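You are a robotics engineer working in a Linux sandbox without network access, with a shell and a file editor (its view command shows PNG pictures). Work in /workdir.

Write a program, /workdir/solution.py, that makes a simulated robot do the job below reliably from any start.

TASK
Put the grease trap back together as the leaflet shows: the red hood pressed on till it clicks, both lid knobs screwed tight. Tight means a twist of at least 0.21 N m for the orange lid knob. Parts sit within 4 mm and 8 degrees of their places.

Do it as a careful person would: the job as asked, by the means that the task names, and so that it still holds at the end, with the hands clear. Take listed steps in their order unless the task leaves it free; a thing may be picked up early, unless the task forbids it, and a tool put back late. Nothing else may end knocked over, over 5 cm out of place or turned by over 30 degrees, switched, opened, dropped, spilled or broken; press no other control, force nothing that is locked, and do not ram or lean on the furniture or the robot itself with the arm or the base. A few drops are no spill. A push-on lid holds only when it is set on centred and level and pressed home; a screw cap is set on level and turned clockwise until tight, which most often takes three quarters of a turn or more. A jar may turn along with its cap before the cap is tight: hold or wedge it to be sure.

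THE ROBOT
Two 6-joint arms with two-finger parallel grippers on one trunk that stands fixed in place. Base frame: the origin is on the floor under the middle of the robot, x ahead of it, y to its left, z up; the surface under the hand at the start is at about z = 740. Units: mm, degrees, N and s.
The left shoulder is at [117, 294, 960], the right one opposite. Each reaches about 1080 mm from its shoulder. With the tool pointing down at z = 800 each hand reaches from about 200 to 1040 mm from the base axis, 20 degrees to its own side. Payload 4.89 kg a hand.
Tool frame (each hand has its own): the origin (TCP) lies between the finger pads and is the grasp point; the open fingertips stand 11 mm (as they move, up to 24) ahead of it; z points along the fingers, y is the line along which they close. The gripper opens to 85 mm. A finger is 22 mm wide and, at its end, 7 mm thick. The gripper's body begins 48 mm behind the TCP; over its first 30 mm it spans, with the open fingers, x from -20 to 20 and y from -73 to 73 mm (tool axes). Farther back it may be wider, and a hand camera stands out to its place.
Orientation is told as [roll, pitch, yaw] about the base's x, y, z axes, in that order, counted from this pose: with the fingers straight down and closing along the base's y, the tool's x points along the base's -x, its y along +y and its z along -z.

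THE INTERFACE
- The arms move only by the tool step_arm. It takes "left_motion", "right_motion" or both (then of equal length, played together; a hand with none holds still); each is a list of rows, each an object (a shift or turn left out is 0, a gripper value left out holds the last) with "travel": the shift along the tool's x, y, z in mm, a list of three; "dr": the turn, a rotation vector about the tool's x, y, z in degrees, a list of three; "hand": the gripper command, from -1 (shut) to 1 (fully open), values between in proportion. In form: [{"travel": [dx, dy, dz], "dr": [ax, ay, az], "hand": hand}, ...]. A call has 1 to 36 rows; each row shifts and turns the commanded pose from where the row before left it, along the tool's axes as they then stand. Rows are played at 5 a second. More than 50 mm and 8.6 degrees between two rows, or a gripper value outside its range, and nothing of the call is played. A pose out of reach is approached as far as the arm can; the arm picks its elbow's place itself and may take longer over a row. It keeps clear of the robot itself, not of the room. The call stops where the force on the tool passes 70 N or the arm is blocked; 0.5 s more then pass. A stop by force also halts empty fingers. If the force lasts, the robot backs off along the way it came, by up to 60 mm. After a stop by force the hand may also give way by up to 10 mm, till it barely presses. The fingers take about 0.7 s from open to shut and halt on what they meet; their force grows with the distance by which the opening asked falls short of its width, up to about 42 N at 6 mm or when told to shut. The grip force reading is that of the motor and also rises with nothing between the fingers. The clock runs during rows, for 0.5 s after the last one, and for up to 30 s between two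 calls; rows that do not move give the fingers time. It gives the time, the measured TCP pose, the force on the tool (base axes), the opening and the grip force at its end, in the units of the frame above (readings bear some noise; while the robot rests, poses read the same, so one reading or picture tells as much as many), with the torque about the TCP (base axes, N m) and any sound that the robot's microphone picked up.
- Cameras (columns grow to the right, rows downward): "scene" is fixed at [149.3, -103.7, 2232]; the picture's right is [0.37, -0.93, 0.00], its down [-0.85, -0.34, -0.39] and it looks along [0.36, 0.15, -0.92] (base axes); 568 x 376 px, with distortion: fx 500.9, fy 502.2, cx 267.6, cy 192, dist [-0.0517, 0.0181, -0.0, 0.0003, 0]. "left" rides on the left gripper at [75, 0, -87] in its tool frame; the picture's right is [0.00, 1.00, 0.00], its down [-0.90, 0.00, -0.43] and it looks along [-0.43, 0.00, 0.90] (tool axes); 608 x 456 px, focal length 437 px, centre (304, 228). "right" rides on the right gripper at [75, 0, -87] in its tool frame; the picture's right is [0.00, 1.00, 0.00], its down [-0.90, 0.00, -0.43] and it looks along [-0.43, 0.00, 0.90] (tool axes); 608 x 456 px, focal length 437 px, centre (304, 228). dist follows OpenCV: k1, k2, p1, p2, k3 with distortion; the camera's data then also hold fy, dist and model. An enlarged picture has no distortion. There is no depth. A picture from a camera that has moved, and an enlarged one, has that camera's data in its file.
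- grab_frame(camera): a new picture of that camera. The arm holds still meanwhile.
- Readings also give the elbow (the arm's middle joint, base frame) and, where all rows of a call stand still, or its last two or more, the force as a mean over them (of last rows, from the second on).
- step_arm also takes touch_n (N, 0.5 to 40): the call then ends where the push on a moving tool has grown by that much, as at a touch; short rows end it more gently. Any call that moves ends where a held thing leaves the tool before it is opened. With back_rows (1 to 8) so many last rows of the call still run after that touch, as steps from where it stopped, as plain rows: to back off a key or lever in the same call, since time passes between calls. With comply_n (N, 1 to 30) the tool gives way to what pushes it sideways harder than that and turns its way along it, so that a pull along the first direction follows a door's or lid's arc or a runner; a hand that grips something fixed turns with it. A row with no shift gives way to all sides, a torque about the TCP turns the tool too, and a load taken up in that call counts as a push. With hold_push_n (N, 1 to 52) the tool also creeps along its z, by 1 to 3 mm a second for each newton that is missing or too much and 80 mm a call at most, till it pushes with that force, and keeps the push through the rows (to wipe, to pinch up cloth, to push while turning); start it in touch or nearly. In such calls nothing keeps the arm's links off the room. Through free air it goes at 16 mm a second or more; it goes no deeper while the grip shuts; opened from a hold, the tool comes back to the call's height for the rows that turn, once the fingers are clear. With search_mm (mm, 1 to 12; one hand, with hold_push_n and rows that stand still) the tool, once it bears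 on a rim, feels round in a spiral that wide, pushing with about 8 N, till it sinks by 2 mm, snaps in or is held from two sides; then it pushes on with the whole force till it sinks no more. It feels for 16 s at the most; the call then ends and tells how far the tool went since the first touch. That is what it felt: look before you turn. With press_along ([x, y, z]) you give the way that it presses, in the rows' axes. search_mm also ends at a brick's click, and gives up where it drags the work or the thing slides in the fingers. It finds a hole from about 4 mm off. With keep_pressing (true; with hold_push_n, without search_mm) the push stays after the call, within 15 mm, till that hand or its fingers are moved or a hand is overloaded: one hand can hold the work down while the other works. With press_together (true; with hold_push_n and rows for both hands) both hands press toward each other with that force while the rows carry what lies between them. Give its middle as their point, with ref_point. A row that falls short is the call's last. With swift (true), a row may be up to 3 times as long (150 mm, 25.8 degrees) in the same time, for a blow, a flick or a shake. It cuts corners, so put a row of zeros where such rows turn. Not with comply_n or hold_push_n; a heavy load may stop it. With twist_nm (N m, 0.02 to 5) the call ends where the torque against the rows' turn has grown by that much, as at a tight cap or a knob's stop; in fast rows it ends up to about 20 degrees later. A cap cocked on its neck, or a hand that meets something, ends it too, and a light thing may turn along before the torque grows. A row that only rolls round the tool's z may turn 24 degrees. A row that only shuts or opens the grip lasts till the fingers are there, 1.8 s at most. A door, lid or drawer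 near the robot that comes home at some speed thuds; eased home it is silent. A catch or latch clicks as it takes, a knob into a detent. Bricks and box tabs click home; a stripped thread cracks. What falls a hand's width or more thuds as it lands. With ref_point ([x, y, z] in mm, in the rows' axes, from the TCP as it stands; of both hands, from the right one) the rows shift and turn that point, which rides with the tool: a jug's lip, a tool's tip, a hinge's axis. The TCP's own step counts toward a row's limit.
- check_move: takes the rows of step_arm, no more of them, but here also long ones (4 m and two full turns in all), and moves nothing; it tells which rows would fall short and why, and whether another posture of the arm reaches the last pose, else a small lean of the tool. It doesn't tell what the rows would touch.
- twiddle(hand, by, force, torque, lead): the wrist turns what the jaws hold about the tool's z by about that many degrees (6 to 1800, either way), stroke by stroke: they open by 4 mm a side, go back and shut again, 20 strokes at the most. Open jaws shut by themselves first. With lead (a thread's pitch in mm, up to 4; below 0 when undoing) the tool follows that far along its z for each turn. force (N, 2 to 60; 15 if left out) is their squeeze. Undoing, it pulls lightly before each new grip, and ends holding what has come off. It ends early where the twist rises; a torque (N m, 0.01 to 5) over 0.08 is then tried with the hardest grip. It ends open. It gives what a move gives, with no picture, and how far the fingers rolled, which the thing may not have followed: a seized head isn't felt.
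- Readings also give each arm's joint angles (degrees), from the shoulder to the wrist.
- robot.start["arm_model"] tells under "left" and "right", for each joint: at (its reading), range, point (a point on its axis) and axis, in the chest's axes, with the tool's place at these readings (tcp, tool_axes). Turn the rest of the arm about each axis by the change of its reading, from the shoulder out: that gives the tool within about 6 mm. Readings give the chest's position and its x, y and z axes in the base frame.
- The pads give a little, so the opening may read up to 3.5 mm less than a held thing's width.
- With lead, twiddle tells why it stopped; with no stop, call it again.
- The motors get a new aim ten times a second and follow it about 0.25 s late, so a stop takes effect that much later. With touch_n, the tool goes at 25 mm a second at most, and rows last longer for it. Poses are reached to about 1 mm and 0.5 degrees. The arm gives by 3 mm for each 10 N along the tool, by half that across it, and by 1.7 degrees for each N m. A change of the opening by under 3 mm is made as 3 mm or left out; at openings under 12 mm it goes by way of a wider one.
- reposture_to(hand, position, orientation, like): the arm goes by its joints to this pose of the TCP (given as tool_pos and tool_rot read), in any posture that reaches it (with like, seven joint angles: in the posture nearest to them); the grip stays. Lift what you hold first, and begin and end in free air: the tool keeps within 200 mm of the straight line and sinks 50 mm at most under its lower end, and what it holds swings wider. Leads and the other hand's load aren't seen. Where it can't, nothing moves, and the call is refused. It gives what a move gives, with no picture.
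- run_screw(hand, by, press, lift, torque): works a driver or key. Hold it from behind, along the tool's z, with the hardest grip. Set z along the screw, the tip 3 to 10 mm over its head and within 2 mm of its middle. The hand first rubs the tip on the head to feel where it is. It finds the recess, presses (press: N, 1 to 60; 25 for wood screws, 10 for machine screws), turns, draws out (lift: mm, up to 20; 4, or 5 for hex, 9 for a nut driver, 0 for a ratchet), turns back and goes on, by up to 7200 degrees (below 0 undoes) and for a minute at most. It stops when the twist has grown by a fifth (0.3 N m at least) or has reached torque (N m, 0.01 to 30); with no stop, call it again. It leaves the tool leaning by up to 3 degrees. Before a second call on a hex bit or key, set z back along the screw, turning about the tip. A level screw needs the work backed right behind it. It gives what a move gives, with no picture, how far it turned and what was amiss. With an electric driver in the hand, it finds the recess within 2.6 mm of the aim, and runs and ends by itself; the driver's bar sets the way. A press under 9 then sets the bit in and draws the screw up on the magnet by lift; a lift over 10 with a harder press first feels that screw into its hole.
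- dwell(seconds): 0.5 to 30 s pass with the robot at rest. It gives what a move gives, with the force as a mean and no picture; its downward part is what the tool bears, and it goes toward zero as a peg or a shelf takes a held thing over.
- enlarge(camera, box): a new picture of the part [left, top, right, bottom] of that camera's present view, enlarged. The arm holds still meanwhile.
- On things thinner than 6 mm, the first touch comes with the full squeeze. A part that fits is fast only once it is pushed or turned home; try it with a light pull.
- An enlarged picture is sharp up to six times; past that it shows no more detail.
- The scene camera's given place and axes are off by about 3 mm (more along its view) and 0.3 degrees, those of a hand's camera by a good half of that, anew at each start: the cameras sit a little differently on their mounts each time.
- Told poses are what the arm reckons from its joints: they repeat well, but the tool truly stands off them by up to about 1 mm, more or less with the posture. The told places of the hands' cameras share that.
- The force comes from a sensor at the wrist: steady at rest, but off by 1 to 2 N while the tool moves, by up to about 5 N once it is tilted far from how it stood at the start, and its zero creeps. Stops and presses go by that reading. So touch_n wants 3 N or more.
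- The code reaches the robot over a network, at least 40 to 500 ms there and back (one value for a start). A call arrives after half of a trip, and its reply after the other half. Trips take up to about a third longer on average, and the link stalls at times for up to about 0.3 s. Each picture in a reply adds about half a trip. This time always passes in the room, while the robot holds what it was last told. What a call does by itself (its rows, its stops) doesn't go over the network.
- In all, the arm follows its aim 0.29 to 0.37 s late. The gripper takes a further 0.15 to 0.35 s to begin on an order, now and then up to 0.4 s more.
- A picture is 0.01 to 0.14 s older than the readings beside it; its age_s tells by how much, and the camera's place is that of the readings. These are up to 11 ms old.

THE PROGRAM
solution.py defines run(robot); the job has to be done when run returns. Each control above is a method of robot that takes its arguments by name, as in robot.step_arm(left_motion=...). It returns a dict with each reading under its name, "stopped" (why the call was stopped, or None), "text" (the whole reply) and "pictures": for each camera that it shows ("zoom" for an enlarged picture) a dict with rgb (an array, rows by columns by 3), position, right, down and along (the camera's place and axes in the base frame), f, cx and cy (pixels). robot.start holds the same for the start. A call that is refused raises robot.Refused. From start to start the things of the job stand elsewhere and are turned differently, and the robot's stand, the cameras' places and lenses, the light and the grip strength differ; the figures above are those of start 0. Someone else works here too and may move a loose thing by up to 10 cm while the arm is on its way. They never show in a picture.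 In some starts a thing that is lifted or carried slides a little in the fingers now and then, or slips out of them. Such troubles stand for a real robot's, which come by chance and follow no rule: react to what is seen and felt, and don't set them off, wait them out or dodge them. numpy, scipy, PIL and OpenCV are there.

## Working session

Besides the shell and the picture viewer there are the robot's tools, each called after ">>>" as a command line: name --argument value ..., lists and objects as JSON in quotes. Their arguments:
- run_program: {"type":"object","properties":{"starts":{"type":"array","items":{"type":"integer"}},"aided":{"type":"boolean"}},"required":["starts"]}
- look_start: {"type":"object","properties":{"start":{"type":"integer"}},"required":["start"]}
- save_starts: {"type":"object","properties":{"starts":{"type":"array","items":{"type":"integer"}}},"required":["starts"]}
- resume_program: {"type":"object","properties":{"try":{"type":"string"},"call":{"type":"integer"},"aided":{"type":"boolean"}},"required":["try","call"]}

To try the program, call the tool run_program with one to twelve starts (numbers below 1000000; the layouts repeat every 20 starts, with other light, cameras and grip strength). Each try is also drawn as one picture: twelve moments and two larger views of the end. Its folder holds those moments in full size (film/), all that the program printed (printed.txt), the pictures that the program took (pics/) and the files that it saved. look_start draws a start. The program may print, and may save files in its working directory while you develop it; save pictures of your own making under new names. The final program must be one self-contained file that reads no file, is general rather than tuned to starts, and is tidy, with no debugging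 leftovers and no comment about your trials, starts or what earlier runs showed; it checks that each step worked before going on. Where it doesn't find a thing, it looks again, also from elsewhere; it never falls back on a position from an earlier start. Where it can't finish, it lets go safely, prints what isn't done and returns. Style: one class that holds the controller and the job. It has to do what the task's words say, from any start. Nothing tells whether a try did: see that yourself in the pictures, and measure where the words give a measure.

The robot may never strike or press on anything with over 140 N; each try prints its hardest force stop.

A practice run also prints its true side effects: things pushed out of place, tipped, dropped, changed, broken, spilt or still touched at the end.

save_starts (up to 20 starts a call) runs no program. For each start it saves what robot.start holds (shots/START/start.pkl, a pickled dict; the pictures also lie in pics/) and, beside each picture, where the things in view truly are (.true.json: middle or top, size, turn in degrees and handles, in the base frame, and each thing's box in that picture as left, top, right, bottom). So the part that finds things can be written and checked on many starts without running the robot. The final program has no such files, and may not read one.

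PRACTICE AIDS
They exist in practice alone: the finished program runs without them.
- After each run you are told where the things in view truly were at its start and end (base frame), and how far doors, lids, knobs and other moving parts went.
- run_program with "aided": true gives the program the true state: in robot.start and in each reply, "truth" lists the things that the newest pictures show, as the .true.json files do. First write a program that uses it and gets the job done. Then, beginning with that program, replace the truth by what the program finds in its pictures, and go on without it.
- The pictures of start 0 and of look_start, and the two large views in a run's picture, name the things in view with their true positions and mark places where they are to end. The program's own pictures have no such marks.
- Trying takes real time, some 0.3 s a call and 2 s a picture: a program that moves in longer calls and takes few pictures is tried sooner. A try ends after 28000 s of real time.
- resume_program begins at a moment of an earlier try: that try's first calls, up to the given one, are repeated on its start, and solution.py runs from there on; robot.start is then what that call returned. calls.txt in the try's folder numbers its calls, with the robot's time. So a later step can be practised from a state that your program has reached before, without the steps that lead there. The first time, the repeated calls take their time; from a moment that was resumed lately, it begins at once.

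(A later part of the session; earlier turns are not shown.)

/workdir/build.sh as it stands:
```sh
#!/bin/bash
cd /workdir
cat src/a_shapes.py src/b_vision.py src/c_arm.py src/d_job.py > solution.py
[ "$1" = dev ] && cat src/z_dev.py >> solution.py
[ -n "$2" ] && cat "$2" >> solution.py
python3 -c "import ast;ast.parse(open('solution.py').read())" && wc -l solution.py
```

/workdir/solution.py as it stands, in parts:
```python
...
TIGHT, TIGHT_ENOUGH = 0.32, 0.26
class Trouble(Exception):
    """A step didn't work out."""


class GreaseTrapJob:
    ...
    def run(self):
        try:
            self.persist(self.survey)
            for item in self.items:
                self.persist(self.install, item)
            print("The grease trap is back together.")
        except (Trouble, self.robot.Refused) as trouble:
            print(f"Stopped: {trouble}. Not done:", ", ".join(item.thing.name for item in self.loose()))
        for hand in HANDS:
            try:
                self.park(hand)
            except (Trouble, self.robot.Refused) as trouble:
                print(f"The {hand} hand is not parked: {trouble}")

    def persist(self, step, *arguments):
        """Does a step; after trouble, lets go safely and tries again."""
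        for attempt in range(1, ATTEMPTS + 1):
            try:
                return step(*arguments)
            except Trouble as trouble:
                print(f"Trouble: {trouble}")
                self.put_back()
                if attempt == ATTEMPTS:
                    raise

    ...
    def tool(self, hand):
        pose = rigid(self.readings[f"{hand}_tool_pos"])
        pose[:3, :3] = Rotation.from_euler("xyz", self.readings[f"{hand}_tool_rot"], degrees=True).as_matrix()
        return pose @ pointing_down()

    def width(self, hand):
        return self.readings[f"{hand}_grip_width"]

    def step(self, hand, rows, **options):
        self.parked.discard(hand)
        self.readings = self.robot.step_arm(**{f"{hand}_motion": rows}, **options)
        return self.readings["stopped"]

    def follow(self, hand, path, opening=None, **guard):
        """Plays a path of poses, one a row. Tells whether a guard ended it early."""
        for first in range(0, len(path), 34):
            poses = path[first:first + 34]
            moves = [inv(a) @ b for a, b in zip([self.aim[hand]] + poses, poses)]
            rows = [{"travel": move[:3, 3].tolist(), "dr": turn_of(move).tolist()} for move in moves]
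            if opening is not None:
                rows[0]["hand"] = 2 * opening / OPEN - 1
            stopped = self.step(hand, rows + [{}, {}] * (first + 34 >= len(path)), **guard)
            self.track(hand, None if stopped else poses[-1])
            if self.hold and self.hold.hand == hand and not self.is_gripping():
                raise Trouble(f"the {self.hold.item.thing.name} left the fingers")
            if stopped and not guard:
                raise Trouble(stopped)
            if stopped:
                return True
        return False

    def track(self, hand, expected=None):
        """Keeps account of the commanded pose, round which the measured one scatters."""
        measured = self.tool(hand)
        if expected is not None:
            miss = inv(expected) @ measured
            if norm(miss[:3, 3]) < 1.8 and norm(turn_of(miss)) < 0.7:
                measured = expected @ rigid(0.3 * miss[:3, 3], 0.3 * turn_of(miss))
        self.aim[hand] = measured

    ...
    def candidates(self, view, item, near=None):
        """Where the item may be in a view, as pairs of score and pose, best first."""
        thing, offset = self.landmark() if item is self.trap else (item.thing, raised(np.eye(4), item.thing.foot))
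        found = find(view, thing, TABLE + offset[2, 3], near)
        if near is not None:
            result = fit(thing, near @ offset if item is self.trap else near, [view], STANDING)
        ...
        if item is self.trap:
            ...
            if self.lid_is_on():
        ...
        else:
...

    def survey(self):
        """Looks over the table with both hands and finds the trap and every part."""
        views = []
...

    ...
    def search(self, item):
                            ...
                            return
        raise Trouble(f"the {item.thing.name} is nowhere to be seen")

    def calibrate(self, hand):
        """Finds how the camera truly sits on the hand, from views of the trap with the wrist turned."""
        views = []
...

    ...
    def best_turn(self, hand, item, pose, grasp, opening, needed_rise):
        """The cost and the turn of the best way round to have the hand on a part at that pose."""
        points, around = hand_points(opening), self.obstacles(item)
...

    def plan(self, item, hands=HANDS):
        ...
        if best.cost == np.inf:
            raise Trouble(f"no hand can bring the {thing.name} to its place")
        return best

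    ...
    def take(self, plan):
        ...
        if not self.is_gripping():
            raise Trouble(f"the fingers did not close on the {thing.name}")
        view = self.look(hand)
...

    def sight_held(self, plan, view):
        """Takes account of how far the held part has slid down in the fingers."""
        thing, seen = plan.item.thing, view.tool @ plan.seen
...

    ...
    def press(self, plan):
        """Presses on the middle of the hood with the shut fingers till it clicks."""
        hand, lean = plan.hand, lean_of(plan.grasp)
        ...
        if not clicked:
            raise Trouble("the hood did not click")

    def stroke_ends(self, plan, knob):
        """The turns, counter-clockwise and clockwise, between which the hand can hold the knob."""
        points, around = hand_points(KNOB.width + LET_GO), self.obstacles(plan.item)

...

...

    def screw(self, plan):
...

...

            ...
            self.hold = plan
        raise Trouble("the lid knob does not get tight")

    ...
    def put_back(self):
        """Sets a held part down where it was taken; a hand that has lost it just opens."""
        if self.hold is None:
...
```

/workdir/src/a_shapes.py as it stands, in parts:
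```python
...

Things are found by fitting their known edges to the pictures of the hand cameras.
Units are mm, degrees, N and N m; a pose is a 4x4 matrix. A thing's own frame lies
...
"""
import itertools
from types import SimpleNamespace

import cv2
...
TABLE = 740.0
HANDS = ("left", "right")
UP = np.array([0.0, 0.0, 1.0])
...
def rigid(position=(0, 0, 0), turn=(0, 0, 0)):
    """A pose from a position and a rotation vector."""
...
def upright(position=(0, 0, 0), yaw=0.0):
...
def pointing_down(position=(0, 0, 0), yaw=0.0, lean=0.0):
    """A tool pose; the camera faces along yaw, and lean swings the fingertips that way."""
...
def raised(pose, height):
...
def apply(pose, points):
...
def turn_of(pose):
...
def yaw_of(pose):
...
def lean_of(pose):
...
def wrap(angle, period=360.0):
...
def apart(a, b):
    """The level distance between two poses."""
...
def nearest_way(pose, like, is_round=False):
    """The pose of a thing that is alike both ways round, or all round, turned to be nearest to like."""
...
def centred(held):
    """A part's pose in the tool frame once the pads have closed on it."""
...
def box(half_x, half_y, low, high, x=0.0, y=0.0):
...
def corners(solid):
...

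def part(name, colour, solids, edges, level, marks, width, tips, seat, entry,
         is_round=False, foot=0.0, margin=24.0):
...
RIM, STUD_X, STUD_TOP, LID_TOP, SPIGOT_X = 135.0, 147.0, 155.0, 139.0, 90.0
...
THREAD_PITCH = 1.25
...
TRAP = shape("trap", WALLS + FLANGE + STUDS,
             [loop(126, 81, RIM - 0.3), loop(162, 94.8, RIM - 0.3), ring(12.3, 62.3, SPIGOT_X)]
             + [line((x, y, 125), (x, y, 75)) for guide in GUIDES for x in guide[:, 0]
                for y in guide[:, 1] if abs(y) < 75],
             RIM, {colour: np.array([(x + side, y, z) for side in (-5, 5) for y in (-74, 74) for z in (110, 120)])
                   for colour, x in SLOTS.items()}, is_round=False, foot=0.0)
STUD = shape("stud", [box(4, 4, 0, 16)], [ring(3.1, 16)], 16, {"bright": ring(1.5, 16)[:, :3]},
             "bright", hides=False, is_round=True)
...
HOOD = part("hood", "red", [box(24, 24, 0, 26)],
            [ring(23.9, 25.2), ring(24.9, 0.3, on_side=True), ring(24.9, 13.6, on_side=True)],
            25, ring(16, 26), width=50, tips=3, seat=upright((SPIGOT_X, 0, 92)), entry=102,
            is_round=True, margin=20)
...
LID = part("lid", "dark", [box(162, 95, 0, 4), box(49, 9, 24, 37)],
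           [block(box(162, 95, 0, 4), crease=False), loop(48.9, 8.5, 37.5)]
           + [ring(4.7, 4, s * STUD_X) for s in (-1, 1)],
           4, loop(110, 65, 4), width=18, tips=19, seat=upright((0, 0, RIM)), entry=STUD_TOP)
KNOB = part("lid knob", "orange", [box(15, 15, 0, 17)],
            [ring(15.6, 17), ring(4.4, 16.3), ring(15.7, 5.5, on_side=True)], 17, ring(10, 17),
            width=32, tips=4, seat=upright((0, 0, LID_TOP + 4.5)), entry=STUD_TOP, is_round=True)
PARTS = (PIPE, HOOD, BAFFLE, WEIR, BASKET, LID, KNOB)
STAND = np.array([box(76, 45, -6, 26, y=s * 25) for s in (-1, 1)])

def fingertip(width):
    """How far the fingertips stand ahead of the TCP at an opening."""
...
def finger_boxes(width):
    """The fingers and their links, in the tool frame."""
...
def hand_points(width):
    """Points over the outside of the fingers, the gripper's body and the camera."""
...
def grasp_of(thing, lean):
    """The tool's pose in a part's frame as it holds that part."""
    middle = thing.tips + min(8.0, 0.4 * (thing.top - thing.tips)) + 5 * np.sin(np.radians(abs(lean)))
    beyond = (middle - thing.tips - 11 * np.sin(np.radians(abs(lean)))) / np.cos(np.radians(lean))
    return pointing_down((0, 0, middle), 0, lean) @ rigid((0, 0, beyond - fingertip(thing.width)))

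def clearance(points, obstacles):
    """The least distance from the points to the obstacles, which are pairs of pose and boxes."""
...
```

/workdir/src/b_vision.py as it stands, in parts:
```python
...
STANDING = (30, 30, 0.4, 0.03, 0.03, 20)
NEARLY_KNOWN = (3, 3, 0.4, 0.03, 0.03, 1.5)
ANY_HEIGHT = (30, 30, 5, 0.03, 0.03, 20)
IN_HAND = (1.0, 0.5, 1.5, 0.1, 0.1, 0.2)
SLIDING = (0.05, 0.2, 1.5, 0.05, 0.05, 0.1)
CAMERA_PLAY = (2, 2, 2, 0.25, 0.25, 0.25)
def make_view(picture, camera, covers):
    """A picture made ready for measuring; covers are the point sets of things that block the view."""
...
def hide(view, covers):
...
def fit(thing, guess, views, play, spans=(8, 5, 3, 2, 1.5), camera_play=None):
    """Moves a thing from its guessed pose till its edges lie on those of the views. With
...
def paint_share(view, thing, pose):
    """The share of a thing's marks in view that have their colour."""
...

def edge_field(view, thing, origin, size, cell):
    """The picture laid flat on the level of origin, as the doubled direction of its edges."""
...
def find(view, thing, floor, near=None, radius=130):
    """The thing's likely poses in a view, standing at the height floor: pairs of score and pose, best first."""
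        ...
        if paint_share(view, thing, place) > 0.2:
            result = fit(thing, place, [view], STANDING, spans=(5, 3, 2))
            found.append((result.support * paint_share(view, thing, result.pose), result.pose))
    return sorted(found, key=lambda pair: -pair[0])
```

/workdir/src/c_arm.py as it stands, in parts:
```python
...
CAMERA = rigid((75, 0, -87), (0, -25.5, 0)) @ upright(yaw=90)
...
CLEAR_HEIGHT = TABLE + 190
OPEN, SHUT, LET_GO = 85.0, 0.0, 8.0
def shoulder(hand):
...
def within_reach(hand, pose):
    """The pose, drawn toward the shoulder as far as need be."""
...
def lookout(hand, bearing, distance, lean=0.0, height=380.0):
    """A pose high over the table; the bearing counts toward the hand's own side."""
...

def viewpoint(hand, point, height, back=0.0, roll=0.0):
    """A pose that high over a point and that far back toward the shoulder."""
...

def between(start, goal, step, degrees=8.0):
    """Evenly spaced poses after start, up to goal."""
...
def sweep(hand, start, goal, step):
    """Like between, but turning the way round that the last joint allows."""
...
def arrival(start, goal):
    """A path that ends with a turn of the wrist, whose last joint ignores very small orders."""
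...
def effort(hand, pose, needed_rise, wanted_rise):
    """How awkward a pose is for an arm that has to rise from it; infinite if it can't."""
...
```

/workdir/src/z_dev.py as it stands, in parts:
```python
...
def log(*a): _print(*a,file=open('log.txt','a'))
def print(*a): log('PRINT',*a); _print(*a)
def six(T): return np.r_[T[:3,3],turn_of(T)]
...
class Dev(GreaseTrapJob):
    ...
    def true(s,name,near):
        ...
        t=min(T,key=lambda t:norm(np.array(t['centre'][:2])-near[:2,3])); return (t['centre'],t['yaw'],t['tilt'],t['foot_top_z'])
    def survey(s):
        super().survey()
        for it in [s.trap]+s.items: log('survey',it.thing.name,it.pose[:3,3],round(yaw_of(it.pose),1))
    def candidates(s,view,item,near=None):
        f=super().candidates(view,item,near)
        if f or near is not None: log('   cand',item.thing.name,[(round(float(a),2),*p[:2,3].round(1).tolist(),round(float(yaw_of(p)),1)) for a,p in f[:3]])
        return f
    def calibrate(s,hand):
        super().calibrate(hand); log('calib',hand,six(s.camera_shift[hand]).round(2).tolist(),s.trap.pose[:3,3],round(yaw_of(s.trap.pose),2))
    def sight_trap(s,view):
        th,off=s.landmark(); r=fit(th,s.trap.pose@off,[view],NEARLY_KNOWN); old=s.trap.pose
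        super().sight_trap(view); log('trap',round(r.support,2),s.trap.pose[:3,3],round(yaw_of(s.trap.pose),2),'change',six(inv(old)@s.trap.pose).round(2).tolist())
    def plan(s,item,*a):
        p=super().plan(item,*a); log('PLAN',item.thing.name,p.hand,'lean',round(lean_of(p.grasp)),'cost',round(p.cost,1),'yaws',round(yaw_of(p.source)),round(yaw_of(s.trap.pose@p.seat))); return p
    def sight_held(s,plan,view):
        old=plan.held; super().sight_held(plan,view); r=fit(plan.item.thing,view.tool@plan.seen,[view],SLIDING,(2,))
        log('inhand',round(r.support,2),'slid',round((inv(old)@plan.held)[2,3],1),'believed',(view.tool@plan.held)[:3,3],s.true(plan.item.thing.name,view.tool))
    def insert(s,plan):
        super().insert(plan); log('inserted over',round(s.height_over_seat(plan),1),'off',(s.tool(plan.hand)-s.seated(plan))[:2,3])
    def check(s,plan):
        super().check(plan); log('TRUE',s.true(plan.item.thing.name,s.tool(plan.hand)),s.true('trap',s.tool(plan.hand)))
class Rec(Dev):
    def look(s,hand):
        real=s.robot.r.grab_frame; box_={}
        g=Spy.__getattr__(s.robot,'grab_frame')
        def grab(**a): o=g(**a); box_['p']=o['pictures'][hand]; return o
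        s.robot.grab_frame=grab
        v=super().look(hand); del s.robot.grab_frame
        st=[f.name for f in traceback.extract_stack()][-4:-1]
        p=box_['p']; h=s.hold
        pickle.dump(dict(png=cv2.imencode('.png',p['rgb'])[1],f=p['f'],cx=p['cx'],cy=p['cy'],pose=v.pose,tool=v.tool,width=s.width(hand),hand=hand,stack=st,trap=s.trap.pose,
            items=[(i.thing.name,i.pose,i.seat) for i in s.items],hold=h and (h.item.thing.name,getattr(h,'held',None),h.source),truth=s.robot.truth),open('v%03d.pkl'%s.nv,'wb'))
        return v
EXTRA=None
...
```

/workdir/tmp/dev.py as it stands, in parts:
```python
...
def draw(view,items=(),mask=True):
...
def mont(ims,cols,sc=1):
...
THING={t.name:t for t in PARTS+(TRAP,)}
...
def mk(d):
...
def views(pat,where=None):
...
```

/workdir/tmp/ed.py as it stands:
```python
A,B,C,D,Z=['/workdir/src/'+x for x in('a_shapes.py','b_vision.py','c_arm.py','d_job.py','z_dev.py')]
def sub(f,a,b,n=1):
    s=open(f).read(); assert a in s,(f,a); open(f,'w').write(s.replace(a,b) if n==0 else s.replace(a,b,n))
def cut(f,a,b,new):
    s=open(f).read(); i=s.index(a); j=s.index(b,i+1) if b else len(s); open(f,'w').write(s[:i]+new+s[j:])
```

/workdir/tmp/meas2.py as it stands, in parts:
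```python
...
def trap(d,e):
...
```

```bash
cd /workdir
python3 - <<'E'
exec(open('/workdir/tmp/ed.py').read())
sub(A,'''def part(name''','''def screened(thing, pose, others):
    """The thing at a pose, partly hidden by others: pairs of thing and pose, all square to it."""
    boxes = [np.sort(apply(inv(pose) @ at, solid), axis=0) for other, at in others for solid in other.solids]
    return SimpleNamespace(**{**vars(thing), "screens": np.array([*thing.screens, *boxes])})


def part(name''')
E
cat > tmp/t_check.py <<'E'
exec(open('tmp/dev.py').read())
ims=[]
for d in views(sys.argv[1],'check'):
    v=mk(d); placed=[(THING[n],s) for n,p,s in d.items if s is not None]
    n=[n for n,p,s in d.items if s is None][0]; th=THING[n]; seat=th.seat
    if th is KNOB: seat=min((upright((k*STUD_X,0,0))@seat for k in(-1,1)),key=lambda p:apart(d.trap@p,d.tool))
    t=screened(th,seat,[(TRAP,np.eye(4))]+[(a,b) for a,b in placed if not a.is_round])
    r=fit(t,d.trap@seat,[v],ANY_HEIGHT,(6,4,3,2)); e=inv(d.trap@seat)@r.pose
    print(d.file,n,round(r.support,2),round(paint_share(v,t,r.pose),2),e[:3,3].round(1),round(yaw_of(e),1))
    ims.append(draw(v,[(t,r.pose)],False))
mont(ims[:16],4,.62)
E
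python3 tmp/t_check.py 'runs/015*'
```

```text
runs/015_start0/v022.pkl standpipe 0.99 1.0 [ 0.6 -0.6 -2.5] 0.0
runs/015_start0/v027.pkl hood 0.83 1.0 [ 0.3 -0.1  0.3] 0.0
runs/015_start0/v032.pkl blue baffle 0.84 1.0 [-0.1  0.  -0.5] 0.1
runs/015_start0/v037.pkl yellow weir plate 0.79 1.0 [1.4 0.1 0.5] 0.1
runs/015_start0/v042.pkl basket 0.96 1.0 [0.6 0.5 0.1] 0.1
runs/015_start0/v052.pkl lid 0.86 1.0 [ 0.5  0.1 -0.4] -0.1
runs/015_start0/v057.pkl lid knob 0.99 1.0 [ 0.2  0.3 -5. ] 0.0
runs/015_start0/v071.pkl lid knob 0.93 1.0 [-0.7  0.3 -4.6] -0.0
runs/015_start2/v019.pkl standpipe 0.95 1.0 [ 0.3  0.9 -1.6] -0.0
runs/015_start2/v024.pkl hood 0.88 1.0 [ 0.9  0.5 -2.2] 0.0
runs/015_start2/v029.pkl blue baffle 0.77 1.0 [-0.5  0.5 -0.7] -0.0
runs/015_start2/v034.pkl yellow weir plate 0.82 1.0 [1.8 0.5 0.9] -0.1
runs/015_start2/v039.pkl basket 0.9 1.0 [-1.2  0.  -0.1] 0.0
runs/015_start2/v045.pkl lid 0.95 1.0 [ 0.7  0.2 -0.5] 0.1
runs/015_start2/v058.pkl lid knob 0.98 1.0 [-1.6 -0.6 -4.5] -0.0
runs/015_start2/v063.pkl lid knob 0.99 1.0 [-1.1  0.3 -3.7] -0.0
```

View /workdir/tmp/m.png

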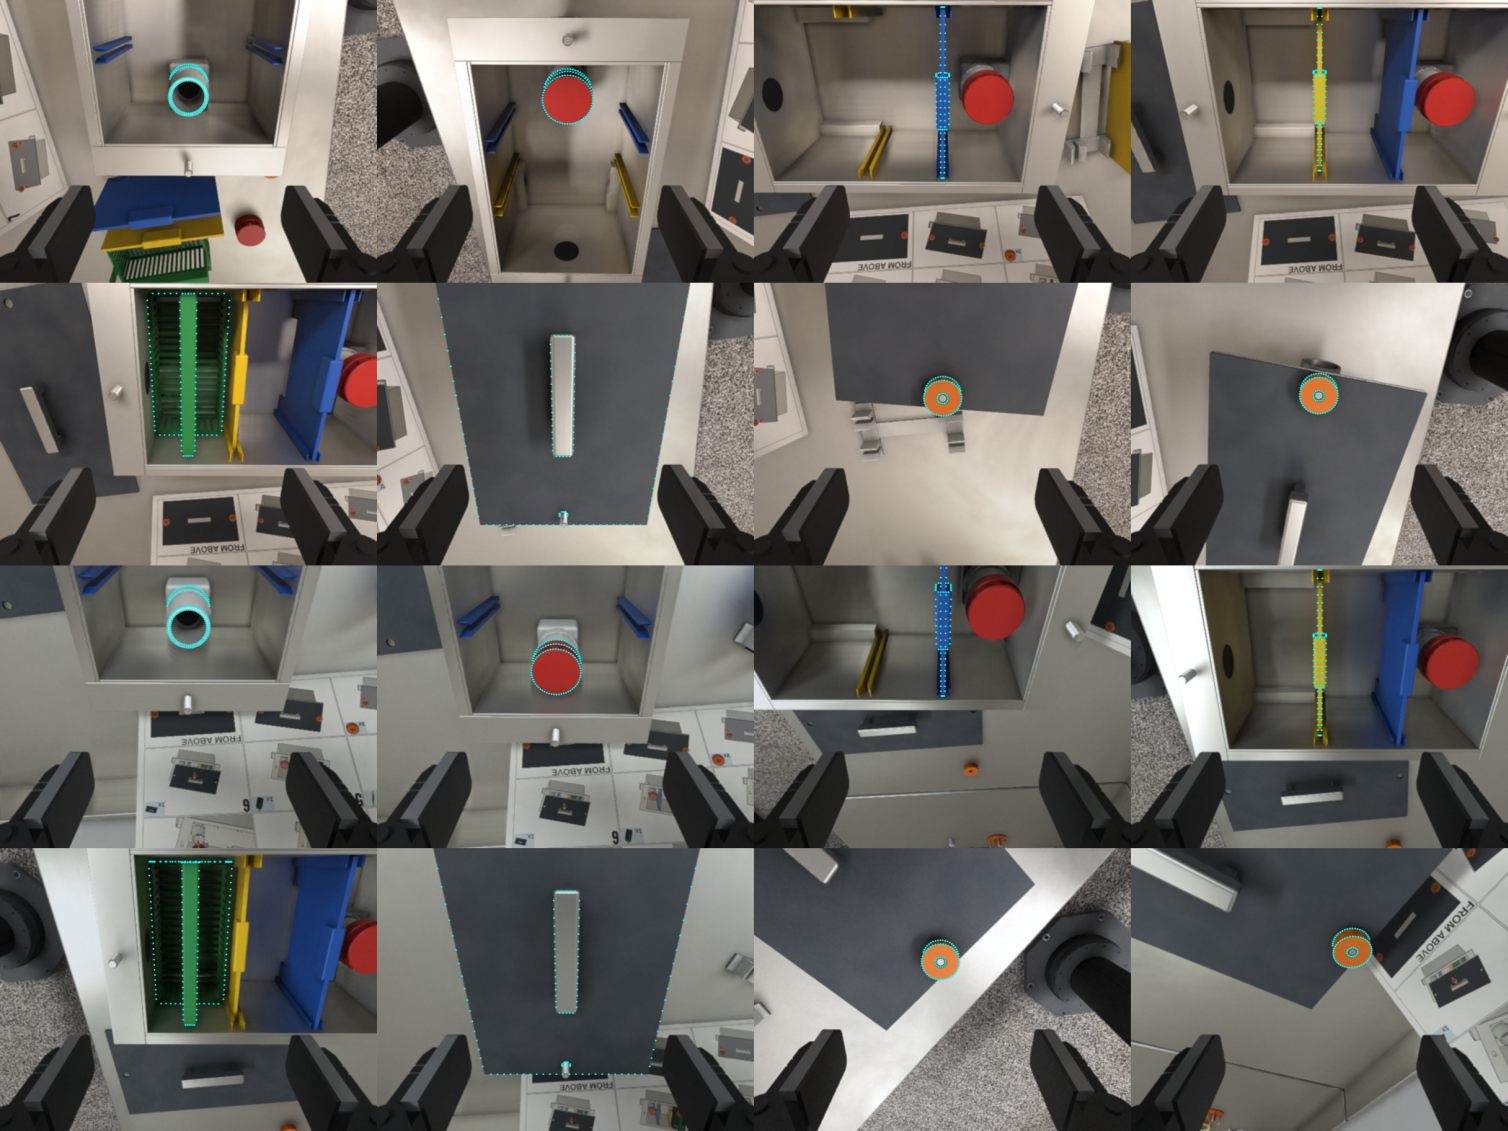

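```bash
cd /workdir; cat > src/d_job.py <<'E'


# ---------------------------------------------------------------- the job

ATTEMPTS = 7
FOUND, SURE = 0.5, 0.75
NUDGES = ((0, 0), (1.3, 0), (-1.3, 0))
TWIST_AIMED, TWIST_NEEDED = 0.38, 0.29


class Trouble(Exception):
    """A step didn't work out."""


class GreaseTrapJob:
    """An item is a thing on the table: its pose there and, once it is put in, its seat in the trap.
    A plan tells how one hand takes an item and sets it on its seat."""

    def __init__(self, robot):
        self.robot = robot
        self.readings = robot.start
        self.aim = {hand: self.tool(hand) for hand in HANDS}
        self.camera_shift = {}
        self.parked = set()
        self.carrying = None
        self.clicked = False
        self.stand = None
        self.trap, *self.items = [SimpleNamespace(thing=thing, pose=None, seat=None, is_lost=False)
                                  for thing in (TRAP, *PARTS, KNOB)]

    def run(self):
        to_do = list(self.items)
        try:
            self.persist(self.survey)
            for item in self.items:
                plan = self.persist(self.place, item)
                if item.thing is HOOD:
                    self.persist(self.press_hood, plan)
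                if item.thing is KNOB:
                    self.persist(self.screw_knob, plan)
                to_do.pop(0)
            print("The grease trap is back together.")
        except Trouble:
            print("Not done:", ", ".join(item.thing.name for item in to_do))
        for hand in HANDS:
            with suppress(Trouble):
                self.persist(self.park, hand)

    def persist(self, step, *arguments):
        """Does a step; after trouble, lets go safely and tries again."""
        for _ in range(ATTEMPTS):
            try:
                return step(*arguments)
            except Trouble as trouble:
                print(f"Trouble: {trouble}.")
                self.put_back()
        raise Trouble("out of attempts")

    # ------------------------------------------------------------ moving

    def tool(self, hand):
        pose = rigid(self.readings[f"{hand}_tool_pos"])
        pose[:3, :3] = Rotation.from_euler("xyz", self.readings[f"{hand}_tool_rot"], degrees=True).as_matrix()
        return pose @ pointing_down()

    def width(self, hand):
        return self.readings[f"{hand}_grip_width"]

    def is_gripping(self, plan):
        return abs(self.width(plan.hand) - plan.thing.width) < 3.5

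    def step(self, hand, rows, **options):
        self.parked.discard(hand)
        try:
            self.readings = self.robot.step_arm(**{f"{hand}_motion": rows}, **options)
        except self.robot.Refused as refusal:
            raise Trouble(refusal) from refusal
        self.clicked |= any(sound in str(self.readings.get("heard")) for sound in ("snap", "click"))
        return self.readings["stopped"]

    def track(self, hand, expected=None):
        """Keeps account of the commanded pose, round which the measured one scatters."""
        pose = self.tool(hand)
        if expected is not None:
            miss = inv(expected) @ pose
            if norm(miss[:3, 3]) < 1.8 and norm(turn_of(miss)) < 0.9:
                pose = expected @ rigid(0.3 * miss[:3, 3], 0.3 * turn_of(miss))
        self.aim[hand] = pose

    def follow(self, hand, path, opening=None, opening_row=0, **guard):
        """Plays a path of poses, one a row. Tells whether a guard ended it early."""
        path = (path or [self.aim[hand]])
        path = path + path[-1:] * 2
        for first in range(0, len(path), 36):
            poses = path[first:first + 36]
            moves = [inv(a) @ b for a, b in zip([self.aim[hand]] + poses, poses)]
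            rows = [{"travel": move[:3, 3].round(3).tolist(), "dr": turn_of(move).round(3).tolist()} for move in moves]
            if opening is not None and 0 <= opening_row - first < 36:
                rows[opening_row - first]["hand"] = 2 * opening / OPEN - 1
            stopped = self.step(hand, rows, **guard)
            self.track(hand, None if stopped else poses[-1])
            if self.carrying and not self.is_gripping(self.carrying):
                raise Trouble(f"the {self.carrying.thing.name} left the fingers")
            if stopped and not guard:
                raise Trouble(stopped)
            if stopped:
                return True
        return False

    def move(self, hand, goal, step=25.0, **options):
        return self.follow(hand, between(self.aim[hand], goal, step), **options)

    def travel(self, hand, goal, opening=None):
        """Goes to the goal with the other hand out of the way."""
        self.park(HANDS[hand == "left"])
        self.fly(hand, goal, opening)

    def fly(self, hand, goal, opening=None):
        """Goes to the goal, or as near as the arm reaches, over the top of everything."""
        low = CLEAR_HEIGHT + (self.carrying.grasp[2, 3] if self.carrying else 25)
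        up, over = (raised(pose, max(0.0, low - pose[2, 3])) for pose in (self.aim[hand], goal))
        rise, path = between(self.aim[hand], up, 30), [self.aim[hand]]
        for pose in rise + sweep(hand, up, over, 42) + between(over, goal, 30):
            path += between(path[-1], within_reach(hand, pose), 49, 8.5)
        self.follow(hand, path[1:], opening, len(rise))

    def park(self, hand):
        if hand not in self.parked:
            self.fly(hand, lookout(hand, 40, 460), OPEN)
            self.parked.add(hand)

    def set_opening(self, hand, opening):
        self.step(hand, [{"hand": 2 * opening / OPEN - 1}])

    def push_down(self, hand, force, **options):
        down = self.tool(hand)[:3, :3].T @ -UP
        self.step(hand, [{}] * 8, hold_push_n=force, press_along=down.tolist(), **options)
        self.track(hand)

    # ------------------------------------------------------------ looking

    def look(self, hand):
        picture = self.robot.grab_frame(camera=hand)["pictures"][hand]
        tool = rigid(self.readings[f"{hand}_tool_pos"])
        tool[:3, :3] = np.array([picture["right"], picture["down"], picture["along"]]).T @ CAMERA[:3, :3].T
        covers = [apply(tool, corners(solid)) for solid in finger_boxes(self.width(hand))]
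        view = make_view(picture, tool @ CAMERA @ self.camera_shift.get(hand, np.eye(4)), covers)
        view.tool = tool
        return view

    def put_in(self):
        return [(item.thing, item.seat) for item in self.items if item.seat is not None]

    def landmark(self):
        """What now shows of the trap, and the pose of that in the trap."""
        if any(thing is LID for thing, _ in self.put_in()):
            return LID, LID.seat
        return screened(TRAP, np.eye(4), self.put_in()), np.eye(4)

    def candidates(self, view, item, near=None):
        """Where the item may be in a view, as pairs of score and pose, best first."""
        thing, offset = self.landmark() if item is self.trap else (item.thing, np.eye(4))
        found = find(view, thing, TABLE + item.thing.foot + offset[2, 3], near)
        if near is not None:
            found.append(rate(view, thing, fit(thing, near @ offset, [view], STANDING)))
        found = [(score, pose @ inv(offset)) for score, pose in found if score >= FOUND]
        if item is not self.trap:
            taken = [(self.trap.pose, np.array([box(150, 85, 0, RIM)]))]
            taken += [(twin.pose, twin.thing.solids) for twin in self.items if twin is not item
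                      and twin.thing is item.thing and twin.pose is not None and twin.seat is None]
            found = [(score, pose) for score, pose in found
                     if apart(pose, self.trap.pose) < 750 and clearance([raised(pose, 5)[:3, 3]], taken) > 0]
        elif thing is LID:
            found = [(score, nearest_way(pose, item.pose)) for score, pose in found]
        return sorted(found, key=lambda pair: -pair[0])

    def survey(self):
        """Looks over the table with both hands and finds the trap and every part."""
        views = []
        for hand, bearing in itertools.product(HANDS, (-35, 5, 45)):
            self.travel(hand, lookout(hand, bearing, 440, lean=10), OPEN)
            views.append(self.look(hand))
        for item in [self.trap] + self.items:
            found = [pair for view in views for pair in self.candidates(view, item)]
            score, item.pose = max(found, key=lambda pair: pair[0], default=(0, None))
            if score < SURE:
                self.search(item)
        one, other = (item.pose for item in self.items if item.thing.foot)
        self.stand = upright((*(one + other)[:2, 3] / 2, TABLE), yaw_of(one))

    def search(self, item):
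        """Finds an item: first round the place where it was last seen, then all over the table."""
        if item.pose is not None and self.inspect(item, item.pose):
            return
        for (distance, lean), hand, bearing in itertools.product(((500, 18), (380, 0)), HANDS, (-50, -15, 20, 55)):
            self.travel(hand, lookout(hand, bearing, distance, lean), OPEN)
            if any(self.inspect(item, pose) for _, pose in self.candidates(self.look(hand), item)[:2]):
                return
        raise Trouble(f"the {item.thing.name} is nowhere to be seen")

    def inspect(self, item, near):
        """Looks for the item round a pose, from up to three sides; tells whether it is there."""
        hand = min(HANDS, key=lambda hand: apart(near, rigid(shoulder(hand))) + 100 * (hand in self.parked))
        height = 240 + 0.5 * (item.thing.top + item.thing.solids[..., 0].max())
        for roll in (0, 70, -70):
            self.travel(hand, viewpoint(hand, near, height, 30, roll), OPEN)
            found = self.candidates(self.look(hand), item, near)
            if found and found[0][0] >= (0.62 if roll else SURE):
                item.pose, item.is_lost = found[0][1], False
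                return True
        return False

    def lose(self, item):
        item.is_lost = True
        raise Trouble(f"the {item.thing.name} is not where it was")

    def calibrate(self, hand):
        """Finds how the camera truly sits on the hand, from views of the trap with the wrist turned."""
        views = []
        for back, height, roll in ((170, 350, 0), (0, 390, -115), (0, 390, 0), (0, 390, 115)):
            self.travel(hand, viewpoint(hand, self.trap.pose, height, back, roll), OPEN)
            views.append(self.look(hand))
        thing, offset = self.landmark()
        found = [pair for view in views for pair in self.candidates(view, self.trap, self.trap.pose)]
        _, pose = max(found, key=lambda pair: pair[0], default=(0, self.trap.pose))
        result = fit(thing, pose @ offset, views, STANDING, (12, 8, 5, 3, 2, 1.5), CAMERA_PLAY)
        if result.support < 0.6:
            self.lose(self.trap)
        self.camera_shift[hand], self.trap.pose = result.shift, result.pose @ inv(offset)

    def sight_trap(self, view):
        """Brings the trap's pose up to date: it stands loose on the table."""
        thing, offset = self.landmark()
        result = fit(thing, self.trap.pose @ offset, [view], NEARLY_KNOWN)
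        if result.support > 0.65:
            self.trap.pose = result.pose @ inv(offset)
        elif found := self.candidates(view, self.trap, self.trap.pose):
            self.trap.pose = found[0][1]
        else:
            self.lose(self.trap)

    def sight_stud(self, view, seat):
        """Corrects the trap's pose by the stud under a knob's seat, round which the lid has some play."""
        expected = self.trap.pose @ rigid((*seat[:2, 3], LID_TOP))
        result = fit(STUD, expected, [view], NEARLY_KNOWN, (4, 3, 2, 1.5))
        if result.support > 0.7 and apart(result.pose, expected) < 2.5:
            self.trap.pose = rigid((result.pose - expected)[:3, 3]) @ self.trap.pose

    def sight_held(self, view, plan):
        """Takes account of how far the held part has slid down in the fingers."""
        seen = view.tool @ plan.seen
        results = [fit(plan.thing, raised(seen, -depth), [view], SLIDING, (4, 2))
                   for depth in np.arange(-2, plan.thing.top - plan.thing.tips, 2)]
        best = max(results, key=lambda result: result.support - abs(result.pose[2, 3] - seen[2, 3]) / 100)
        slide = rigid((inv(seen) @ best.pose)[2, 3] * UP)
        if abs(slide[2, 3]) > 1.2:
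            plan.held, plan.seen = plan.held @ slide, plan.seen @ slide

    def sits(self, hand, item, seat):
        """Looks, from up to three sides, whether a part sits on that seat."""
        around = [(thing, at) for thing, at in [(TRAP, np.eye(4))] + self.put_in() if not thing.is_round]
        thing = screened(item.thing, seat, [pair for pair in around if pair[0] is not item.thing])
        expected = self.trap.pose @ seat
        overhead = rigid((expected - self.aim[hand])[:3, 3] * (1, 1, 0) + (TABLE + 280 - self.aim[hand][2, 3]) * UP)
        for goal in (overhead @ self.aim[hand], *(viewpoint(hand, expected, 330, 0, roll) for roll in (-50, 50))):
            self.travel(hand, goal, OPEN)
            view = self.look(hand)
            score, pose = rate(view, thing, fit(thing, expected, [view], ANY_HEIGHT))
            error = inv(expected) @ pose
            if score > FOUND and apart(pose, expected) < 4 and abs(error[2, 3]) < 4 and abs(yaw_of(error)) < 4:
                return True
        return False

    # ------------------------------------------------------------ planning

    def obstacles(self, item):
        return [(self.trap.pose, TRAP.solids), (self.stand, STAND)] + [
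            (other.pose if other.seat is None else self.trap.pose @ other.seat, other.thing.solids)
            for other in self.items if other is not item]

    def free_seats(self, thing):
        if thing is not KNOB:
            return [thing.seat]
        seats = [rigid((side * STUD_X, 0, 0)) @ KNOB.seat for side in (-1, 1)]
        return [seat for seat in seats if all(apart(seat, taken) > 1 for _, taken in self.put_in())]

    def best_turn(self, hand, item, pose, grasp, opening, needed_rise):
        """The cost and the turn of the best way round to have the hand on a part at that pose."""
        points, around = hand_points(opening), self.obstacles(item)
        best = (np.inf, 0)
        for turn in range(0, 360, 10 if item.thing.is_round else 180):
            tool = pose @ upright(yaw=turn) @ grasp
            cost = effort(hand, tool, needed_rise, CLEAR_HEIGHT - pose[2, 3])
            if cost < best[0]:
                room = clearance(apply(tool, points), around)
                best = min(best, (cost + max(0.0, 14 - room) / 3 + 20 * (room < 1), turn))
        return best

    def plan(self, item):
        """Chooses the hand, its lean and which way round it takes and sets the part."""
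        thing, options = item.thing, []
        for hand, lean, seat in itertools.product(HANDS, range(0, 31, 6), self.free_seats(thing)):
            grasp = grasp_of(thing, lean)
            take_cost, take_turn = self.best_turn(hand, item, item.pose, grasp, thing.width + thing.margin, 40)
            set_cost, set_turn = self.best_turn(hand, item, self.trap.pose @ seat, grasp, thing.width + LET_GO,
                                                hover_height(thing))
            change_cost = 0.5 * (hand in self.parked) + 0.5 * (hand not in self.camera_shift)
            options.append(SimpleNamespace(
                cost=take_cost + set_cost + change_cost + lean / 4, item=item, thing=thing, hand=hand, grasp=grasp,
                source=item.pose @ upright(yaw=take_turn), seat=seat, target=seat @ upright(yaw=set_turn)))
        best = min(options, key=lambda option: option.cost)
        if best.cost == np.inf:
            raise Trouble(f"no hand can bring the {thing.name} to its place")
        return best

    # ------------------------------------------------------------ taking and setting

    def place(self, item):
        """Takes a part from the table and sets it on its seat."""
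        for lost in (self.trap, item):
            if lost.is_lost:
                self.search(lost)
        plan = self.plan(item)
        if plan.hand not in self.camera_shift:
            self.calibrate(plan.hand)
        if item.thing is LID:  # Once it is held, the lid hides the trap.
            self.travel(plan.hand, viewpoint(plan.hand, self.trap.pose, 390), OPEN)
            self.sight_trap(self.look(plan.hand))
        self.take(plan)
        self.insert(plan)
        self.let_go(plan)
        if not self.sits(plan.hand, item, plan.seat):
            self.lose(item)
        item.seat = plan.seat
        return plan

    def take(self, plan):
        """Comes down on a part, looking twice on the way whether it is still there, and grips it."""
        hand, thing = plan.hand, plan.thing
        over = thing.top - thing.tips + 12
        grip = plan.source @ plan.grasp
        self.travel(hand, raised(grip, max(over + 30, CLEAR_HEIGHT + 25 - grip[2, 3])), OPEN)
        self.sight_source(plan)
        self.descend(hand, between(self.aim[hand], raised(plan.source @ plan.grasp, over), 5), thing.width + thing.margin)
        self.sight_source(plan)
        grip = plan.source @ plan.grasp
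        self.follow(hand, arrival(self.aim[hand], raised(grip, over - 4)))
        self.descend(hand, between(self.aim[hand], grip, 4))
        self.set_opening(hand, SHUT)
        self.carrying = plan
        if not self.is_gripping(plan):
            raise Trouble(f"the fingers did not close on the {thing.name}")
        view = self.look(hand)
        plan.taken_at, plan.held = view.tool, centred(inv(view.tool) @ plan.source)
        plan.seen = inv(view.tool) @ fit(thing, view.tool @ plan.held, [view], IN_HAND, (5, 3, 2)).pose

    def sight_source(self, plan):
        found = self.candidates(self.look(plan.hand), plan.item, plan.source)
        if found:
            plan.item.pose = found[0][1]
        if not found or apart(plan.item.pose, plan.source) > 12:
            self.lose(plan.item)
        plan.source = nearest_way(plan.item.pose, plan.source, plan.thing.is_round)

    def descend(self, hand, path, opening=None):
        if self.follow(hand, path, opening, touch_n=6):
            raise Trouble(f"the {hand} hand met something on its way down")

    def tool_at_seat(self, plan):
        return self.trap.pose @ plan.target @ inv(plan.held)

    def short_of_seat(self, plan):
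        return (self.tool(plan.hand) - self.tool_at_seat(plan))[2, 3]

    def line_up(self, plan):
        """Measures the held part and the trap from high over the seat."""
        goal = self.tool_at_seat(plan)
        self.travel(plan.hand, raised(goal, max(CLEAR_HEIGHT + plan.grasp[2, 3], TABLE + 270) - goal[2, 3]))
        view = self.look(plan.hand)
        self.sight_held(view, plan)
        if plan.thing is not LID:
            hide(view, [apply(view.tool @ plan.held, corners(solid + [[-2], [2]])) for solid in plan.thing.solids])
            self.sight_trap(view)
        if plan.thing is KNOB:
            self.sight_stud(view, plan.seat)

    def insert(self, plan):
        """Lowers the held part till it rests on its seat; if it catches, tries again a little aside."""
        hand, thing = plan.hand, plan.thing
        way_in = thing.entry - plan.seat[2, 3]
        for nudge in NUDGES:
            self.line_up(plan)
            goal = rigid((self.trap.pose @ plan.seat)[:3, :2] @ nudge) @ self.tool_at_seat(plan)
            self.follow(hand, arrival(self.aim[hand], raised(goal, hover_height(thing))))
            path = [self.aim[hand]]
            for height, step in ((way_in + 4, 5), (max(way_in - 9, 4), 1.2), (4, 5), (-7, 1.2)):
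                path += between(path[-1], raised(goal, height), step)
            self.follow(hand, path[1:], touch_n=4)
            if self.short_of_seat(plan) > 2.5:
                self.sight_held(self.look(hand), plan)
            if self.short_of_seat(plan) > 2.5 and thing.is_round:
                self.push_down(hand, 10, search_mm=3)
            if -6 < self.short_of_seat(plan) < 3.5:
                plan.rest = self.tool(hand) @ plan.held
                return
        raise Trouble(f"the {thing.name} does not go onto its seat")

    def let_go(self, plan):
        self.carrying = None
        self.set_opening(plan.hand, plan.thing.width + LET_GO)
        self.track(plan.hand)
        self.move(plan.hand, within_reach(plan.hand, raised(self.aim[plan.hand], plan.thing.top - plan.thing.tips + 10)), 10)

    def put_back(self):
        """Sets a held part down where it was taken; a hand that has lost it just opens."""
        plan = self.carrying
        if plan and self.is_gripping(plan):
            with suppress(Trouble):
                self.travel(plan.hand, raised(plan.taken_at, 45))
                self.move(plan.hand, raised(plan.taken_at, -3), 3, touch_n=4)
        if plan:
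            with suppress(Trouble):
                self.let_go(plan)

    # ------------------------------------------------------------ pressing and screwing

    def press_hood(self, plan):
        """Presses on the middle of the hood with the shut fingers till it clicks."""
        hand, lean = plan.hand, lean_of(plan.grasp)
        fingertips = rigid((FINGER_HALF_WIDTH * (lean > 1), 0, fingertip(SHUT)))
        on_top = raised(self.trap.pose @ plan.target, HOOD.top) @ pointing_down(lean=lean) @ inv(fingertips)
        self.travel(hand, raised(on_top, 35), SHUT)
        self.move(hand, raised(on_top, -4), 2.5, touch_n=4)
        for force in (28, 38, 48):
            self.push_down(hand, force)
            if self.clicked:
                break
        self.move(hand, raised(on_top, 30), 10)
        if not self.clicked:
            raise Trouble("the hood did not click")

    def screw_knob(self, plan):
        """Turns a knob clockwise, stroke by stroke, till it is tight."""
        hand, lid_top = plan.hand, self.trap.pose[2, 3] + LID_TOP
        knob = upright(plan.rest[:3, 3], yaw_of(self.trap.pose @ plan.target))

        def tool_at(turn, sink=0.0):
            return raised(knob, -min(sink, max(0.0, knob[2, 3] - lid_top))) @ upright(yaw=turn) @ plan.grasp

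        first, last = self.stroke_ends(plan, tool_at)
        self.travel(hand, raised(tool_at(first), 25), KNOB.width + LET_GO)
        self.descend(hand, between(self.aim[hand], tool_at(first), 4))
        for _ in range(4 + 2000 // (first - last + 8)):
            self.set_opening(hand, SHUT)
            if not self.is_gripping(plan):
                raise Trouble("the fingers did not close on the lid knob")
            end = self.stroke(hand, knob, lambda turn: tool_at(turn, THREAD_PITCH * (first - turn) / 360), first, last)
            knob = tool_at(0, THREAD_PITCH * (first - end) / 360) @ inv(plan.grasp)
            loaded = self.twist(hand, knob)
            self.set_opening(hand, KNOB.width + LET_GO)
            if loaded - self.twist(hand, knob) > TWIST_NEEDED:
                break
            self.follow(hand, [tool_at(turn) for turn in np.linspace(end, first, int((first - end) / 7.5) + 2)])
        else:
            raise Trouble("the lid knob does not get tight")
        self.let_go(plan)
        if not self.sits(hand, plan.item, rigid((*plan.seat[:2, 3], LID_TOP))):
            raise Trouble("the lid knob is not down on the lid")

    def stroke_ends(self, plan, tool_at):
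        """The turns, counter-clockwise and clockwise, between which the hand can hold the knob."""
        points, around = hand_points(KNOB.width + LET_GO), self.obstacles(plan.item)

        def is_free(turn):
            tool = tool_at(turn)
            return effort(plan.hand, tool, 25, 25) < np.inf and clearance(apply(tool, points), around) > 1

        return [way * 8 * len(list(itertools.takewhile(is_free, range(way * 8, way * 360, way * 8))))
                for way in (1, -1)]

    def stroke(self, hand, knob, tool_at, first, last):
        """Turns briskly till the knob resists, then in small steps while the twist grows; gives the turn reached."""
        if not self.follow(hand, [tool_at(turn) for turn in range(first - 8, last - 1, -8)], twist_nm=0.1):
            return last
        middle = (first + last) / 2
        turn, twists = middle + wrap(yaw_of(self.aim[hand]) - yaw_of(knob) - middle), [-np.inf] * 7
        while turn - 4 >= last:
            turn -= 4
            self.follow(hand, [tool_at(turn)])
            twists.append(self.twist(hand, knob))
            if twists[-1] > TWIST_AIMED or twists[-1] < twists[-8] + 0.03:
                break
        return turn

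    def twist(self, hand, knob):
        """The torque on the hand about the knob's axis."""
        lever = (self.tool(hand) - knob)[:3, 3] / 1000
        return self.readings[f"{hand}_wrist_torque"][2] + np.cross(lever, self.readings[f"{hand}_force"])[2]


def run(robot):
    GreaseTrapJob(robot).run()
E
python3 - <<'E'
exec(open('/workdir/tmp/ed.py').read())
sub(A,"import itertools\n","import itertools\nfrom contextlib import suppress\n")
sub(A,"STAND = np.array([box(76, 45, -6, 26, y=s * 25) for s in (-1, 1)])","STAND = np.array([box(76, 45, 0, 32)])\nFINGER_HALF_WIDTH = 11.0")
sub(A,"11 * np.sin(np.radians(abs(lean)))) /","FINGER_HALF_WIDTH * np.sin(np.radians(abs(lean)))) /")
sub(A,"def clearance(",'''def hover_height(thing):
    """How far over its seat a part hangs clear of the trap."""
    return max(thing.entry, RIM) + 10 - thing.seat[2, 3]


def clearance(''')
sub(B,"def edge_field(",'''def rate(view, thing, result):
    """A fit's score, by its edges and its colours, and its pose."""
    return result.support * paint_share(view, thing, result.pose), result.pose


def edge_field(''')
cut(B,"            result = fit(thing, place, [view], STANDING, spans=(5, 3, 2))","    return sorted(found","            found.append(rate(view, thing, fit(thing, place, [view], STANDING, (5, 3, 2))))\n")
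cut(C,"def viewpoint(","def between(",'''def viewpoint(hand, pose, height, back=0.0, roll=0.0):
    """A tool pose over a place on the table, drawn back toward the shoulder."""
    way = pose[:3, 3] - shoulder(hand)
    yaw = np.degrees(np.arctan2(way[1], way[0]))
    position = apply(upright((*pose[:2, 3], TABLE), yaw), (-back, 0, height))
    return pointing_down(position, yaw + roll)


''')
cut(Z,"    def survey(s):","class Rec",'''    def survey(s):
        super().survey()
        for it in [s.trap]+s.items: log('survey',it.thing.name,it.pose[:3,3],round(yaw_of(it.pose),1))
    def candidates(s,view,item,near=None):
        f=super().candidates(view,item,near)
        if f or near is not None: log('   cand',item.thing.name,[(round(float(a),2),*p[:2,3].round(1).tolist(),round(float(yaw_of(p)),1)) for a,p in f[:3]])
        return f
    def search(s,item): log('SEARCH',item.thing.name); super().search(item)
    def calibrate(s,hand):
        super().calibrate(hand); log('calib',hand,six(s.camera_shift[hand]).round(2).tolist(),s.trap.pose[:3,3],round(yaw_of(s.trap.pose),2))
    def sight_trap(s,view):
        th,off=s.landmark(); r=fit(th,s.trap.pose@off,[view],NEARLY_KNOWN); old=s.trap.pose
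        super().sight_trap(view); log('trap',round(r.support,2),s.trap.pose[:3,3],round(yaw_of(s.trap.pose),2),'change',six(inv(old)@s.trap.pose).round(2).tolist())
    def plan(s,item,*a):
        p=super().plan(item,*a); log('PLAN',item.thing.name,p.hand,'lean',round(lean_of(p.grasp)),'cost',round(p.cost,1),'yaws',round(yaw_of(p.source)),round(yaw_of(s.trap.pose@p.target))); return p
    def sight_held(s,view,plan):
        old=plan.held; super().sight_held(view,plan); r=fit(plan.item.thing,view.tool@plan.seen,[view],SLIDING,(2,))
        log('inhand',plan.thing.name,round(r.support,2),'slid',round((inv(old)@plan.held)[2,3],1),'believed',(view.tool@plan.held)[:3,3],s.true(plan.item.thing.name,view.tool))
    def line_up(s,plan):
        if hasattr(plan,'lined'): log('RETRY',plan.thing.name,'short',round(s.short_of_seat(plan),1))
        plan.lined=1; super().line_up(plan)
    def push_down(s,hand,force,**o):
        if o: log('SPIRAL',s.carrying.thing.name,round(s.short_of_seat(s.carrying),1))
        super().push_down(hand,force,**o)
    def insert(s,plan):
        super().insert(plan); log('inserted',plan.thing.name,round(s.short_of_seat(plan),1),'off',(s.tool(plan.hand)-s.tool_at_seat(plan))[:2,3])
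    def sits(s,hand,item,seat):
        n=s.nv; r=super().sits(hand,item,seat); log('sits',item.thing.name,r,'looks',s.nv-n,s.true(item.thing.name,s.tool(hand))); return r
    def twist(s,hand,knob):
        t=super().twist(hand,knob); log('   twist',round(t,2)); s.tw=getattr(s,'tw',[])+[t]; return t
    def screw_knob(s,plan):
        super().screw_knob(plan); log('TIGHT',round(s.tw[-2],2),'after opening',round(s.tw[-1],2),'time',s.readings['time_s'])
''')
sub(Z,"p=box_['p']; h=s.hold","p=box_['p']; h=s.carrying")
sub(Z,"[-4:-1]","[-5:-1]")
sub(Z,"getattr(h,'held',None),h.source)","getattr(h,'held',None),h.source,getattr(h,'seen',None))")
E
cat > tmp/sum.sh <<'E'
#!/bin/bash
for d in runs/$1_start*; do echo "== $d $(tail -1 $d/calls.txt | cut -c1-30)"; grep -E "^(PRINT|RETRY|SPIRAL|SEARCH|TIGHT)|slid -?[1-9]|looks [23]|heard|lean [1-9]" $d/log.txt | grep -v "hold_push_n': 28.*snap" | cut -c1-${2:-150} | head -${3:-25}; done
E
chmod +x tmp/sum.sh; ./build.sh dev
```

```text
1107 solution.py
```

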